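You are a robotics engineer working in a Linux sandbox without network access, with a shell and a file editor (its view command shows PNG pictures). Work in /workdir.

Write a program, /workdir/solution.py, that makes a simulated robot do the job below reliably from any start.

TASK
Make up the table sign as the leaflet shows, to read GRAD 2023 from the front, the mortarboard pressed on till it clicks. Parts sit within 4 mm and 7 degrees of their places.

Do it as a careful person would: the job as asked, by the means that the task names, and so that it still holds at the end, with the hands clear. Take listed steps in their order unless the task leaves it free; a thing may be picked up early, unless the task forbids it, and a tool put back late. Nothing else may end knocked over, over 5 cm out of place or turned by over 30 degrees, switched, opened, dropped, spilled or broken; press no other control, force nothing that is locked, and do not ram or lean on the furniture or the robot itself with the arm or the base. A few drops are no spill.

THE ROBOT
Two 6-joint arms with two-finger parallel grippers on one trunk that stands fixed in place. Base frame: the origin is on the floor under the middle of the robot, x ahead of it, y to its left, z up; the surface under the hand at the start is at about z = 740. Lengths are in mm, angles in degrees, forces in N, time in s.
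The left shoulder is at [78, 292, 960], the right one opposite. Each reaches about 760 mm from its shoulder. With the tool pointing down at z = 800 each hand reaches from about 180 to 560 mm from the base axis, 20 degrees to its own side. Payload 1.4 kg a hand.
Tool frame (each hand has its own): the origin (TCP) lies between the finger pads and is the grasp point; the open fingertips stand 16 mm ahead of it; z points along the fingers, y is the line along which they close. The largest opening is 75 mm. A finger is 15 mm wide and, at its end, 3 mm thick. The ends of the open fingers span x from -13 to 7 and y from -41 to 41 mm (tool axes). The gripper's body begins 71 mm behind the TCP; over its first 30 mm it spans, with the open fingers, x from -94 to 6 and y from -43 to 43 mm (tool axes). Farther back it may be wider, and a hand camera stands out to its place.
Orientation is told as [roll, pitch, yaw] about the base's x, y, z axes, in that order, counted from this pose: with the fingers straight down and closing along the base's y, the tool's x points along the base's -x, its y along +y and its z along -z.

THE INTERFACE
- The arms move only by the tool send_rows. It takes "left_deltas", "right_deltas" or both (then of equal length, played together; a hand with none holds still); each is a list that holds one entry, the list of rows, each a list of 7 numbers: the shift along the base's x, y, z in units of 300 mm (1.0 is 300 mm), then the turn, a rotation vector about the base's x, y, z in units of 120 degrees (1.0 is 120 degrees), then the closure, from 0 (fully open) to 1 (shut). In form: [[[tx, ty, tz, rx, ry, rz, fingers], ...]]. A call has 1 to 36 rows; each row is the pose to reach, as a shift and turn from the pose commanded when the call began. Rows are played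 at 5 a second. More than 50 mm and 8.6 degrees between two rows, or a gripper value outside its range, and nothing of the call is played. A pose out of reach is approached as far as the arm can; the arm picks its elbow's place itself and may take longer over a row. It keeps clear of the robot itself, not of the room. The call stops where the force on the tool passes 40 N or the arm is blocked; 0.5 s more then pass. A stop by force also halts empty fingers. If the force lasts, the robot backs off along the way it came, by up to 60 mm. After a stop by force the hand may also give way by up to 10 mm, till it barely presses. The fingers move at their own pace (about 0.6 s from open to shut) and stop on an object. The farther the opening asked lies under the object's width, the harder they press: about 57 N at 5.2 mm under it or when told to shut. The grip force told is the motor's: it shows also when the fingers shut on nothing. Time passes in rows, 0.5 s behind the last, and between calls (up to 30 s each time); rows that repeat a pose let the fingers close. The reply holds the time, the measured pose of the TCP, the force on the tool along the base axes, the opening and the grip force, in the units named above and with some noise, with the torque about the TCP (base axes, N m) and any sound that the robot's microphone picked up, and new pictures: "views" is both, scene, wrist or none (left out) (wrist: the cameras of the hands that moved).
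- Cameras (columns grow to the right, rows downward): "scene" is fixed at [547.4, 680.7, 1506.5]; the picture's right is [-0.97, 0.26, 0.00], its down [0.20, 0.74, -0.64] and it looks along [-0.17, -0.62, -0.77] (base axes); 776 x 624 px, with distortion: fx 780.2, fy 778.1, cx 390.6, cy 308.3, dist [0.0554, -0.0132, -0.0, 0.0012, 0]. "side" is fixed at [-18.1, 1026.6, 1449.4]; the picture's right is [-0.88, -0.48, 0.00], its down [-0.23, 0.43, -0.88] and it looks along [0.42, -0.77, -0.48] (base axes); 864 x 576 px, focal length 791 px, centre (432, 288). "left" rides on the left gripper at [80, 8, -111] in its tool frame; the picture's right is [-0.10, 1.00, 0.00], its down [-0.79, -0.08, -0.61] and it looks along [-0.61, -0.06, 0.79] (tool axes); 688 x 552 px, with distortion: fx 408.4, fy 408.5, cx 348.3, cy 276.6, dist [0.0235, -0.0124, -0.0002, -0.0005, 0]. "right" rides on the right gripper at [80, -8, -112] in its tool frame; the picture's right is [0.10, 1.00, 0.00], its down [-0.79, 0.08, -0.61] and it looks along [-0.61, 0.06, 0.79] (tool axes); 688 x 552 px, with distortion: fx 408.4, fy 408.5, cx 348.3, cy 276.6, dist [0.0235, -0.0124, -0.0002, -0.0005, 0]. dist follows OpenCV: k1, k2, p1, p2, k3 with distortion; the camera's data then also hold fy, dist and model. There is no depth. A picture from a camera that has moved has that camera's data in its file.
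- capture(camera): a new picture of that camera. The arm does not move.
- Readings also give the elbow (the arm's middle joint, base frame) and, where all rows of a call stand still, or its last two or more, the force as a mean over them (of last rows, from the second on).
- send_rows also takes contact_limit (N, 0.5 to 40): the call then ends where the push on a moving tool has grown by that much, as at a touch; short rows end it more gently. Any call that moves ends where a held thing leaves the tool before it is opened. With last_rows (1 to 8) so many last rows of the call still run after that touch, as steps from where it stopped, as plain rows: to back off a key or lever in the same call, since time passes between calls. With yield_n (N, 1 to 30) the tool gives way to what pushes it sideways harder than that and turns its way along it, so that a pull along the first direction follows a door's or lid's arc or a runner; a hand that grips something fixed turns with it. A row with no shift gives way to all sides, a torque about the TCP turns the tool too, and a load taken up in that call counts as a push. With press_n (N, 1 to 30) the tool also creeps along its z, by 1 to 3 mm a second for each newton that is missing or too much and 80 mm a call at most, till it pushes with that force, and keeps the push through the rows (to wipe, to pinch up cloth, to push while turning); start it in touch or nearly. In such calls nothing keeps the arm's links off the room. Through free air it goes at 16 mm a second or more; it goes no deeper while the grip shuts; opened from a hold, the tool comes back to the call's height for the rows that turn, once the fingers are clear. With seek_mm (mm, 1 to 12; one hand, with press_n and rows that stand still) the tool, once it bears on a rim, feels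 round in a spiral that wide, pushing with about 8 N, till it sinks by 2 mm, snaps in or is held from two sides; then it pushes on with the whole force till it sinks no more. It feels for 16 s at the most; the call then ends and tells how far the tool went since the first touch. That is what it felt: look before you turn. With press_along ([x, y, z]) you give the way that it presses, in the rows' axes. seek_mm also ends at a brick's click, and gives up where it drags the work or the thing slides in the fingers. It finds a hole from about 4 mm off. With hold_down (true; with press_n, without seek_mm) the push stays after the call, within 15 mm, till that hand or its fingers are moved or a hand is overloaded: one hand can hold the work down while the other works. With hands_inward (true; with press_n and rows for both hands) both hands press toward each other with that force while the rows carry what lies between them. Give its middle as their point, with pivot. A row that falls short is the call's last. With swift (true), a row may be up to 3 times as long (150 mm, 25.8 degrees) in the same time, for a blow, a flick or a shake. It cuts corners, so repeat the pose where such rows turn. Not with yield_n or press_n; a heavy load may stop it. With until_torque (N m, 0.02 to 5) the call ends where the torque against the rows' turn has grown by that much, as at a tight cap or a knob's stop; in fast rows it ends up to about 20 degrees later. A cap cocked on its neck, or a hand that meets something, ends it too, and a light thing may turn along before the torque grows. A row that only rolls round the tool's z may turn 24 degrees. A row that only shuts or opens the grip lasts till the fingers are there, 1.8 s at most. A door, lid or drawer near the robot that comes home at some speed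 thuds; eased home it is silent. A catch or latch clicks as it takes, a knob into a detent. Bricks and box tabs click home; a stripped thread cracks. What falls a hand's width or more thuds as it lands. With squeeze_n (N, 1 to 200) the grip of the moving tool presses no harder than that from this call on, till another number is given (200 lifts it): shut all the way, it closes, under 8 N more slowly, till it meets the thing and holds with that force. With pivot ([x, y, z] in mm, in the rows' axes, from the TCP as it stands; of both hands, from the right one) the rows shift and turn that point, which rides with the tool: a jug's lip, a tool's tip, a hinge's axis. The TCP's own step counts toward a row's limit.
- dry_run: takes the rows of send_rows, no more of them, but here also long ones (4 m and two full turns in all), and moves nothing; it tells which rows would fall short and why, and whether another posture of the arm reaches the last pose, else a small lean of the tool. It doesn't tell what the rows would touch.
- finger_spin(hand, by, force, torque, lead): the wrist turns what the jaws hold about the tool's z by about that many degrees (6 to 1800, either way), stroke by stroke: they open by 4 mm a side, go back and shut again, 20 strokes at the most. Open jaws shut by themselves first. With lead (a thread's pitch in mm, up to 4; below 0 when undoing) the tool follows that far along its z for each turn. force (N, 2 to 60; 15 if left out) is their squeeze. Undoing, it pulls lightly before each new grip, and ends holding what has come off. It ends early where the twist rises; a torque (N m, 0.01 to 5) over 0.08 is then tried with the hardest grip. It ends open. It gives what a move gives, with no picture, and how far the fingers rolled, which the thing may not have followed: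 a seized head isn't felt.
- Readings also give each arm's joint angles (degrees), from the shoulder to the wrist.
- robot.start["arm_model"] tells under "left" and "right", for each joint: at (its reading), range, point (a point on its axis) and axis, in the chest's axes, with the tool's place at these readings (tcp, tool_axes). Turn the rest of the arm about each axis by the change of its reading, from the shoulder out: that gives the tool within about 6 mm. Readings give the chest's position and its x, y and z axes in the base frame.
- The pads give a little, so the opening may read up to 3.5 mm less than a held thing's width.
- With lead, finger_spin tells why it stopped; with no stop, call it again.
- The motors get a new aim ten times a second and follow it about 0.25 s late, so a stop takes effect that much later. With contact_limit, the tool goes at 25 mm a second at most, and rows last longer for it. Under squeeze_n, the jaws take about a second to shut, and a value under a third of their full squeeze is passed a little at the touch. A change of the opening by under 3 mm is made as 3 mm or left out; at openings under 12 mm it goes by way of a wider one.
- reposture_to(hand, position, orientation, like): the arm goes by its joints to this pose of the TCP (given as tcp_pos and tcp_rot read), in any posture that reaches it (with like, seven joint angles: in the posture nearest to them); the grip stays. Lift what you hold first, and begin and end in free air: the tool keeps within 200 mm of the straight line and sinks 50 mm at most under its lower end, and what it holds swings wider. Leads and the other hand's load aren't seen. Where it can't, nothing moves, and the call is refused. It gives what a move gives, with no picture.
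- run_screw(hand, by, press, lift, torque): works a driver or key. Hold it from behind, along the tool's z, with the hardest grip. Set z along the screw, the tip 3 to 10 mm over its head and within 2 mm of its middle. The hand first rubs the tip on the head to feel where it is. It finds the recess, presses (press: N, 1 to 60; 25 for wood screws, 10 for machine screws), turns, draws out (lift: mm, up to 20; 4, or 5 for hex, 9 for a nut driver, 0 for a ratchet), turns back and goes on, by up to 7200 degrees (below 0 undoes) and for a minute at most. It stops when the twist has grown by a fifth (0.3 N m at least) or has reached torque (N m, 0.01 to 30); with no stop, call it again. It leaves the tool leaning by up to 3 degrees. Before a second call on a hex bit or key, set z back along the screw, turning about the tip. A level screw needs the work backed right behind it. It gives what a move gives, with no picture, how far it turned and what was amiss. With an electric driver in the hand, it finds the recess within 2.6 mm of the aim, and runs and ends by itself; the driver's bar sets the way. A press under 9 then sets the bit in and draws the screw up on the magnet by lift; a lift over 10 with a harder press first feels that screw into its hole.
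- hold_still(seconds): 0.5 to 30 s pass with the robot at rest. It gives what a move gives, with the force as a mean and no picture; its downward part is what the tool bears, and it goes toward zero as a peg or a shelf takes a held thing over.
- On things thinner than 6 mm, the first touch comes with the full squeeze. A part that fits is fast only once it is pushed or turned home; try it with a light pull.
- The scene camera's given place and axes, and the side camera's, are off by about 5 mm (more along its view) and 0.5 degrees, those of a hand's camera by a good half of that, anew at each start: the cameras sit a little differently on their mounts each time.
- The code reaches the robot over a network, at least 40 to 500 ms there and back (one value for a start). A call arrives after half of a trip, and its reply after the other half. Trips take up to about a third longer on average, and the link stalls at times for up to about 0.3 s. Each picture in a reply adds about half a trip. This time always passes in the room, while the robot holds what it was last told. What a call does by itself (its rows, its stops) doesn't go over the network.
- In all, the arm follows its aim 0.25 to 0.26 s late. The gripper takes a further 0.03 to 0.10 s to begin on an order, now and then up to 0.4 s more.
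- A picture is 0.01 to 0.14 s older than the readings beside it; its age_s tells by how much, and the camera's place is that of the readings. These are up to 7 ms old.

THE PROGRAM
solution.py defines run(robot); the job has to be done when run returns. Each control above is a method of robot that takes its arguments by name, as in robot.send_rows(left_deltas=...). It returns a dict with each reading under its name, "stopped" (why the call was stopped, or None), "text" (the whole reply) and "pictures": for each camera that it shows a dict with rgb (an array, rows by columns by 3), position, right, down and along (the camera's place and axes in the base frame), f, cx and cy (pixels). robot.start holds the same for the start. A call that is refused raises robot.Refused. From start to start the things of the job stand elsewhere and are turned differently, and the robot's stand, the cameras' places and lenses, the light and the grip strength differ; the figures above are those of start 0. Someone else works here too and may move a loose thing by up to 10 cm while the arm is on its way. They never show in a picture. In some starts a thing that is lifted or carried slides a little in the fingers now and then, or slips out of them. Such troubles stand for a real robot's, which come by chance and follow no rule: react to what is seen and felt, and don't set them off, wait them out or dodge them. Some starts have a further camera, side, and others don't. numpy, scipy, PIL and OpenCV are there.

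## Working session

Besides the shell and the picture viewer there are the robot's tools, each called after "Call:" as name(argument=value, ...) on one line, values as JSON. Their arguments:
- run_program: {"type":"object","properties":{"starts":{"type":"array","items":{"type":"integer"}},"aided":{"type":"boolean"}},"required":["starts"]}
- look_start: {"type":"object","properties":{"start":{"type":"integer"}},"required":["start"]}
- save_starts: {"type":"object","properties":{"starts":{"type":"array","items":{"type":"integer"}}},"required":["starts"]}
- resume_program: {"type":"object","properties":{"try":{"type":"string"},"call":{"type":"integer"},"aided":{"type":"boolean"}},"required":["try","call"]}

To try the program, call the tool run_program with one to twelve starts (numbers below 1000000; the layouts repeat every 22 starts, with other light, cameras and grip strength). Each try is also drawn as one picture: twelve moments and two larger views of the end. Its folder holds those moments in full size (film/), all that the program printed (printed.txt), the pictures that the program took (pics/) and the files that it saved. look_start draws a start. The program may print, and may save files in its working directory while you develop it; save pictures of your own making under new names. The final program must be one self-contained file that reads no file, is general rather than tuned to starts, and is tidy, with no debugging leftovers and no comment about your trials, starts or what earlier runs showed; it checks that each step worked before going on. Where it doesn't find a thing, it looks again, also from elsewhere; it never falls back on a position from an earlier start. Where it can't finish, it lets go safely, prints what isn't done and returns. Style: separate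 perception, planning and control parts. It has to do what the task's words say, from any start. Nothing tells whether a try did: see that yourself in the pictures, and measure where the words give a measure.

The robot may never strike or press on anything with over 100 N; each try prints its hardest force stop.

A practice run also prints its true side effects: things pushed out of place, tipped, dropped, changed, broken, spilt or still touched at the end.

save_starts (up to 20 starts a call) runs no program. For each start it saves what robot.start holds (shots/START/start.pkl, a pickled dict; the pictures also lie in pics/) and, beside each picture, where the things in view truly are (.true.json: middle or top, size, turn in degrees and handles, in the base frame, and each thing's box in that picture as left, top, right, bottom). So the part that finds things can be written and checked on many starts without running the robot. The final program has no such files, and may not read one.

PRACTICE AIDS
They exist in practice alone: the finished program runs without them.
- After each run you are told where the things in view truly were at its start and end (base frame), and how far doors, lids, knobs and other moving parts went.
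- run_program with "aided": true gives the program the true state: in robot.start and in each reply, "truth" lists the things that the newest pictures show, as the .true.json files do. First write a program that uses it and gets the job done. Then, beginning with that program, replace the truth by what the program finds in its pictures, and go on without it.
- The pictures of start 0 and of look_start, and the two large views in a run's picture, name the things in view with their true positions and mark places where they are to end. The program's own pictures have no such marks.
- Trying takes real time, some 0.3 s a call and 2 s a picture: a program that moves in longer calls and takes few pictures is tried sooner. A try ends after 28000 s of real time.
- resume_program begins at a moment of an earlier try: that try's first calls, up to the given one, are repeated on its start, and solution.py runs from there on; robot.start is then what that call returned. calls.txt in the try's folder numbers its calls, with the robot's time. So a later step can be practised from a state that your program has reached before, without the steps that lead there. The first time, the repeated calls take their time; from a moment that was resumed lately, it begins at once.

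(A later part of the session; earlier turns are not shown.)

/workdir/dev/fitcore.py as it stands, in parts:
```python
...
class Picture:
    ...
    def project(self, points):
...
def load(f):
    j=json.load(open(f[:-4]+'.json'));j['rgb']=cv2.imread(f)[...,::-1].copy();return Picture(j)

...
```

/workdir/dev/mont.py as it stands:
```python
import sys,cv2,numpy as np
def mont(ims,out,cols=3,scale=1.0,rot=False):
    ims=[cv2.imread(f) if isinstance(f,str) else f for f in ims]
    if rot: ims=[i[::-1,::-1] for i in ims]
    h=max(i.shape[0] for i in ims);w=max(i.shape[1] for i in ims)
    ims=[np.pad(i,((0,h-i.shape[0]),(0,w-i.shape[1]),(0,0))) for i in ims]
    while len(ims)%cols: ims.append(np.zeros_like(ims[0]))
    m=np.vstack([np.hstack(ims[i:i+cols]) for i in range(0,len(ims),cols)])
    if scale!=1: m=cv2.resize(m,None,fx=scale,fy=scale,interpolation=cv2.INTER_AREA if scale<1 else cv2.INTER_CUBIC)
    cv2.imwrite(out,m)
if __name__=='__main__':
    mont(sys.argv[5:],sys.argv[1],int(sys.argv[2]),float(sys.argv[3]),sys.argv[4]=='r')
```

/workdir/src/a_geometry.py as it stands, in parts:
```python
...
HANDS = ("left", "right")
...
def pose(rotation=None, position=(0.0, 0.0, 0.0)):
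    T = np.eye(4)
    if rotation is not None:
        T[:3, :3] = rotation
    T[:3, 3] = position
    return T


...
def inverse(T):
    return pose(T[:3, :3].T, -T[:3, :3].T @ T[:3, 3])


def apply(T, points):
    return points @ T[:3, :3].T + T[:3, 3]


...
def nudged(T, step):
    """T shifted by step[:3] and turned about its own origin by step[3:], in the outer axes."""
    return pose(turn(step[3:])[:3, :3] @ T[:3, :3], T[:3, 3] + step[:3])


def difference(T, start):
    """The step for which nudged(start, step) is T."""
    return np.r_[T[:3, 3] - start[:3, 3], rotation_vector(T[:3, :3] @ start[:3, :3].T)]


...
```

View /workdir/dev/m.png

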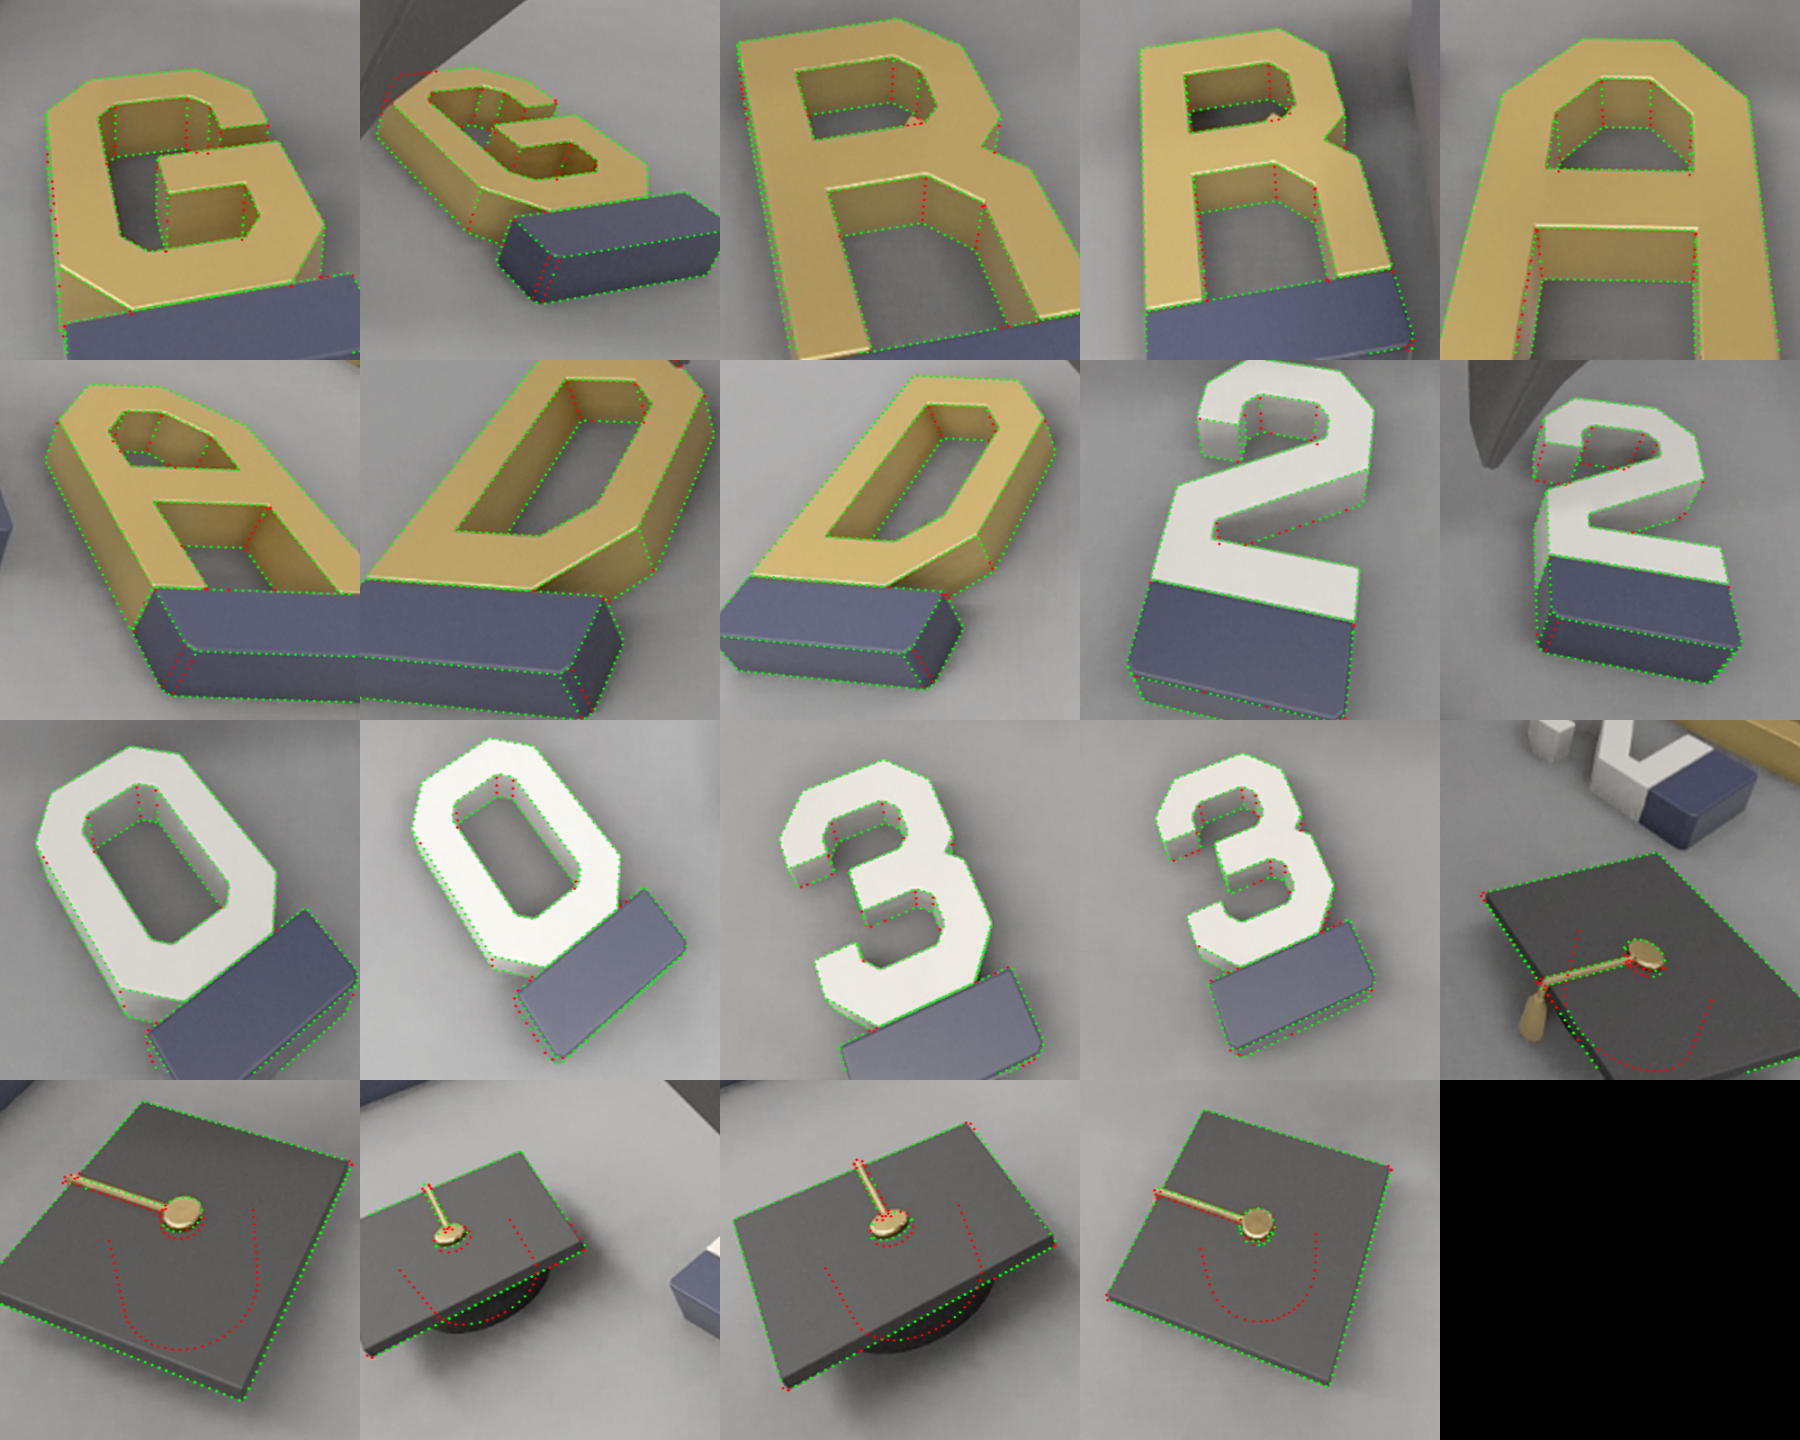

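```bash
cd /workdir; python3 - <<'E'
import cv2,numpy as np,sys,json
sys.path.insert(0,'dev')
from mont import mont
out=[]
for f in ('054_left','057_left'):
    im=cv2.imread(f'runs/005_start0/pics/{f}.png')[192:552]
    im=np.clip(255*(im/130.)**0.8,0,255).astype(np.uint8)
    im=cv2.resize(im,None,fx=2.5,fy=2.5,interpolation=cv2.INTER_CUBIC)
    for x in range(0,688,50):
        cv2.line(im,(int(x*2.5),0),(int(x*2.5),900),(0,200,0),1);cv2.putText(im,str(x),(int(x*2.5)+2,12),0,0.5,(0,0,255))
    for y in range(200,552,50):
        cv2.line(im,(0,int((y-192)*2.5)),(1720,int((y-192)*2.5)),(0,200,0),1);cv2.putText(im,str(y),(2,int((y-192)*2.5)+14),0,0.5,(0,0,255))
    out.append(im)
mont(out,'dev/m.png',1)
E
```

```text
(no output)
```

View /workdir/dev/m.png

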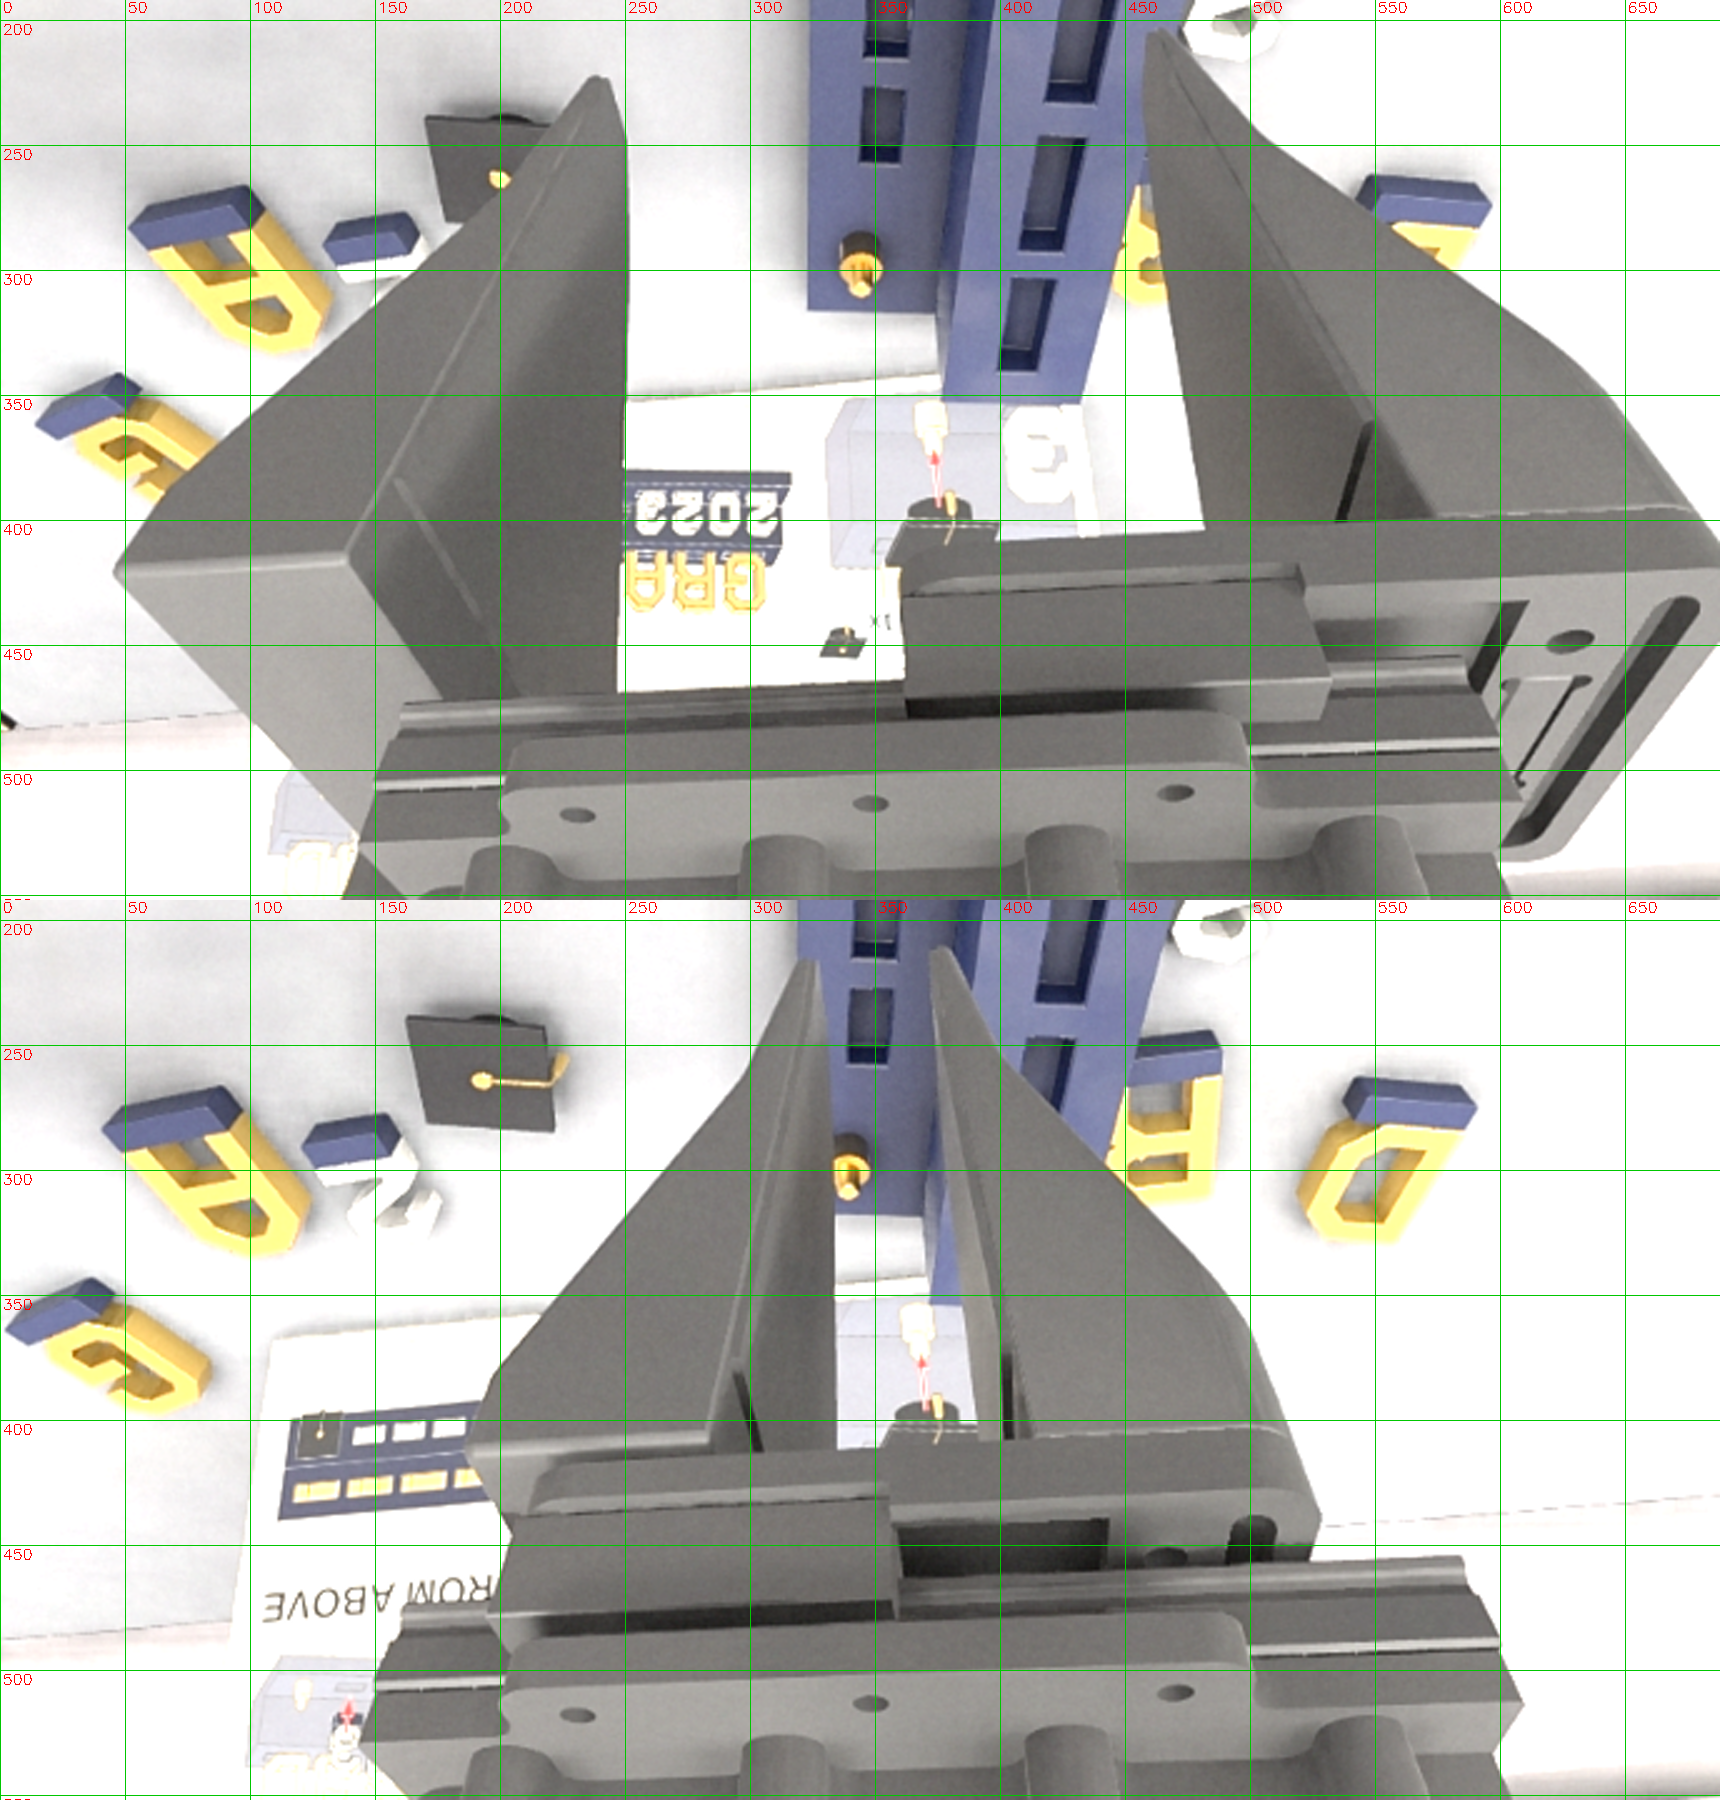

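```bash
cd /workdir; cat > dev/t6.py <<'E'
exec(open('/workdir/dev/fitcore.py').read())
import pickle
from scipy.optimize import least_squares
np.set_printoptions(precision=1,suppress=True,linewidth=200)
DOWN=pose(np.diag([-1.,1,-1]))
def rp(r,h): return pose(Rotation.from_euler('xyz',r[h+'_tcp_rot'],degrees=True).as_matrix(),r[h+'_tcp_pos'])@DOWN
ref={}
for h in HANDS:
  M=[];S=[]
  for s in range(40):
    st=pickle.load(open(f'shots/{s}/start.pkl','rb'));pic=Picture(st['pictures'][h])
    M.append(inverse(rp(st,h))@pic.told)
    g=np.log(pic.rgb.mean(2).astype(np.float32)+10)
    if s==0: g0=g
    row=[]
    for x,y in ((230,490),(440,480),(370,430) if h=='left' else (300,430)):
        r=cv2.matchTemplate(g[y-30:y+55,x-60:x+60],g0[y-10:y+35,x-35:x+35],cv2.TM_CCOEFF_NORMED);_,v,_,p=cv2.minMaxLoc(r);row+=[p[0]-25,p[1]-20]
    S.append(row)
  D=np.array([difference(m,M[0]) for m in M]);print(h,'told mean',nudged(M[0],D.mean(0))[:3].round(4).tolist(),'sd',D.std(0).round(2));print(np.array(S)[:10].tolist(),np.std(S,0));ref[h]=nudged(M[0],D.mean(0))
pic=load('runs/005_start0/pics/054_left.png');Ci=inverse(ref['left'])
pts={'tipA':((239,222),(323,216),-1),'tipB':((463,204),(376,211),1),'A outer base':((46,420),(186,410),-1),'A inner base':((139,416),(283,406),-1),'A knee':((197,268),(297,264),-1),'B knee':((507,249),(402,257),1),'A2':((64,390),(196,385),-1),'B2':((633,338),(492,352),1),'B3':((672,395),(510,403),1),'Bend':((362,418),(214,432),1),'crack':((158,384),(295,380),-1)}
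for k,(a,b,s) in pts.items():
    r=least_squares(lambda p:np.r_[pic.project(apply(Ci,p+[0,s*37.45,0]))-a,pic.project(apply(Ci,p+[0,s*7.8,0]))-b],[0,0,0.]);print(k,r.x,r.fun)
E
python3 dev/t6.py
```

```text
left told mean [[-0.0975, -0.7869, -0.6093, 80.0639], [0.9952, -0.077, -0.0597, 7.676], [0.0001, -0.6122, 0.7907, -112.1886]] sd [0.4 0.5 0.1 0.1 0.1 0.1]
[[0, 0, 0, 0, 0, 0], [14, 8, 1, 9, 5, 9], [-2, 5, -10, 4, -6, 5], [-6, 11, -25, 11, -17, 12], [3, -9, -25, -9, -13, -6], [17, 1, -13, 3, 2, 4], [13, -2, -20, 1, -4, 2], [7, 0, -3, 0, 1, 2], [11, -2, -14, 0, -3, 1], [25, 20, 4, 20, -6, 20]] [11.6  9.5 11.5  9.5  9.1  7.9]
right told mean [[0.0974, -0.7867, -0.6095, 79.9624], [0.9952, 0.0772, 0.0594, -8.0604], [0.0003, -0.6124, 0.7905, -110.5189]] sd [0.9 0.8 0.2 0.  0.1 0.1]
[[0, 0, 0, 0, 0, 0], [-6, 13, 8, 10, 3, 8], [7, -13, 9, -11, 8, -12], [16, 4, 15, 2, 16, 2], [-2, -6, 1, -5, -2, -5], [-3, -16, -2, -16, -4, -14], [11, 3, 12, 1, 16, -12], [-8, 0, 14, -1, 6, -7], [-20, 0, -20, -2, -25, 12], [-7, 4, 14, 0, 9, -4]] [11.7 11.   9.9 10.  10.   8.9]
tipA [11.2 -0.1 12.9] [ 0.   0.6 -0.1 -0.6]
tipB [10.8  2.7 13.3] [-0.  -0.3  0.   0.3]
A outer base [ 10.8 -24.5 -62.7] [-0.  -0.6  0.   0.5]
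A inner base [ 11.   -4.4 -63.3] [-0.  -0.5  0.   0.5]
A knee [ 12.5  -6.2 -15.7] [ 0.2  2.  -0.2 -2. ]
B knee [ 11.1   8.7 -15.5] [-0.  -0.2  0.   0.2]
A2 [ 10.8 -24.6 -55.9] [ 0.1  1.9 -0.1 -1.9]
B2 [  9.6  24.6 -50.9] [ 0.2  2.5 -0.2 -2.6]
B3 [  9.7  24.3 -64.7] [-0.  -0.3  0.   0.4]
Bend [  8.9 -34.  -66.1] [ 0.1  2.6 -0.2 -2.7]
crack [ 11.7  -2.6 -56.9] [ 0.2  2.5 -0.2 -2.5]
```

```bash
cd /workdir; ls; ls dev src runs; wc -l src/* dev/*.py; cat src/a_geometry.py
```

```text
dev
pics
runs
shots
solution.py
src
start0
dev:
exlib.py
explore.py
fit_glyph.py
fit_plinth.py
fitcore.py
kin.py
m.png
m2.png
mont.py
sheet0.png
sheet1.png
t1.py
t2.py
t3.py
t4.py
t5.py
t6.py
tab.py

runs:
002_start1
004_start0
005_start0
006_start1
007_start1

src:
a_geometry.py
  136 src/a_geometry.py
   26 dev/exlib.py
   34 dev/explore.py
   61 dev/fit_glyph.py
   40 dev/fit_plinth.py
  172 dev/fitcore.py
   51 dev/kin.py
   12 dev/mont.py
   21 dev/t1.py
   11 dev/t2.py
   12 dev/t3.py
   29 dev/t4.py
   20 dev/t5.py
   23 dev/t6.py
   15 dev/tab.py
  663 total
"""Make up the GRAD 2023 table sign.

The plinth is slid round to face the robot. Each character is picked up by its foot, passed
to the other hand, which takes it by its faces, and stood in its slot. The mortarboard is set
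on its peg and pressed home. Every reach is guided by the hand cameras.

Lengths are in mm, angles in degrees, and a pose is a 4 x 4 matrix in the base frame.
"""
import itertools

import cv2
import numpy as np
from scipy import ndimage
from scipy.spatial.transform import Rotation

# ======================================================================================
# Geometry
# ======================================================================================

HANDS = ("left", "right")
TABLE_Z = 740.0
RAD = np.pi / 180
X, Y, Z = np.eye(3)


def other(hand):
    return "right" if hand == "left" else "left"


def wrap(angle):
    return (angle + 180.0) % 360.0 - 180.0


def unit(v):
    return v / np.maximum(np.linalg.norm(v, axis=-1, keepdims=True), 1e-9)


def pose(rotation=None, position=(0.0, 0.0, 0.0)):
    T = np.eye(4)
    if rotation is not None:
        T[:3, :3] = rotation
    T[:3, 3] = position
    return T


def shift(x=0.0, y=0.0, z=0.0):
    return pose(None, (x, y, z))


def turn(vector):
    """The pose that turns by a rotation vector."""
    return pose(cv2.Rodrigues(np.asarray(vector, float) * RAD)[0])


def rot_x(angle):
    return turn(X * angle)


def rot_y(angle):
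    return turn(Y * angle)


def rot_z(angle):
    return turn(Z * angle)


def inverse(T):
    return pose(T[:3, :3].T, -T[:3, :3].T @ T[:3, 3])


def apply(T, points):
    return points @ T[:3, :3].T + T[:3, 3]


def rotation_vector(R):
    return Rotation.from_matrix(R[:3, :3]).as_rotvec() / RAD


def nudged(T, step):
    """T shifted by step[:3] and turned about its own origin by step[3:], in the outer axes."""
    return pose(turn(step[3:])[:3, :3] @ T[:3, :3], T[:3, 3] + step[:3])


def difference(T, start):
    """The step for which nudged(start, step) is T."""
    return np.r_[T[:3, 3] - start[:3, 3], rotation_vector(T[:3, :3] @ start[:3, :3].T)]


def apart(T, start):
    """The distance and the angle between two poses."""
    step = difference(T, start)
    return np.linalg.norm(step[:3]), np.linalg.norm(step[3:])


def between(start, end, share):
    return nudged(start, share * difference(end, start))


def heading(v):
    return np.arctan2(v[1], v[0]) / RAD


def cross_matrix(v):
    return np.array([[0, -v[2], v[1]], [v[2], 0, -v[0]], [-v[1], v[0], 0.0]])


def lever(offset):
    """Maps a step about one point to the same step about a point that lies offset from it."""
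    A = np.eye(6)
    A[:3, 3:] = -cross_matrix(offset) * RAD
    return A


def in_axes(T):
    """Maps a step given in the axes of T to the outer axes."""
    return np.kron(np.eye(2), T[:3, :3])


def box_distance(points, low, high):
    gap = np.maximum(np.asarray(low) - points, points - np.asarray(high))
    return np.linalg.norm(np.maximum(gap, 0), axis=-1) + np.minimum(gap.max(axis=-1), 0)


def cylinder_distance(points, centre, radius, low, high):
    """Distance to a cylinder that stands along z."""
    radial = np.hypot(points[..., 0] - centre[0], points[..., 1] - centre[1])
    return box_distance(np.stack([radial, points[..., 2]], -1), (-radius, low), (radius, high))


def circle(centre, radius, corners=20):
    angles = np.arange(corners) * 2 * np.pi / corners
    return np.c_[np.cos(angles), np.sin(angles)] * radius + centre


def rectangle(x0, y0, x1, y1):
    return np.array([(x0, y0), (x1, y0), (x1, y1), (x0, y1)], float)
```

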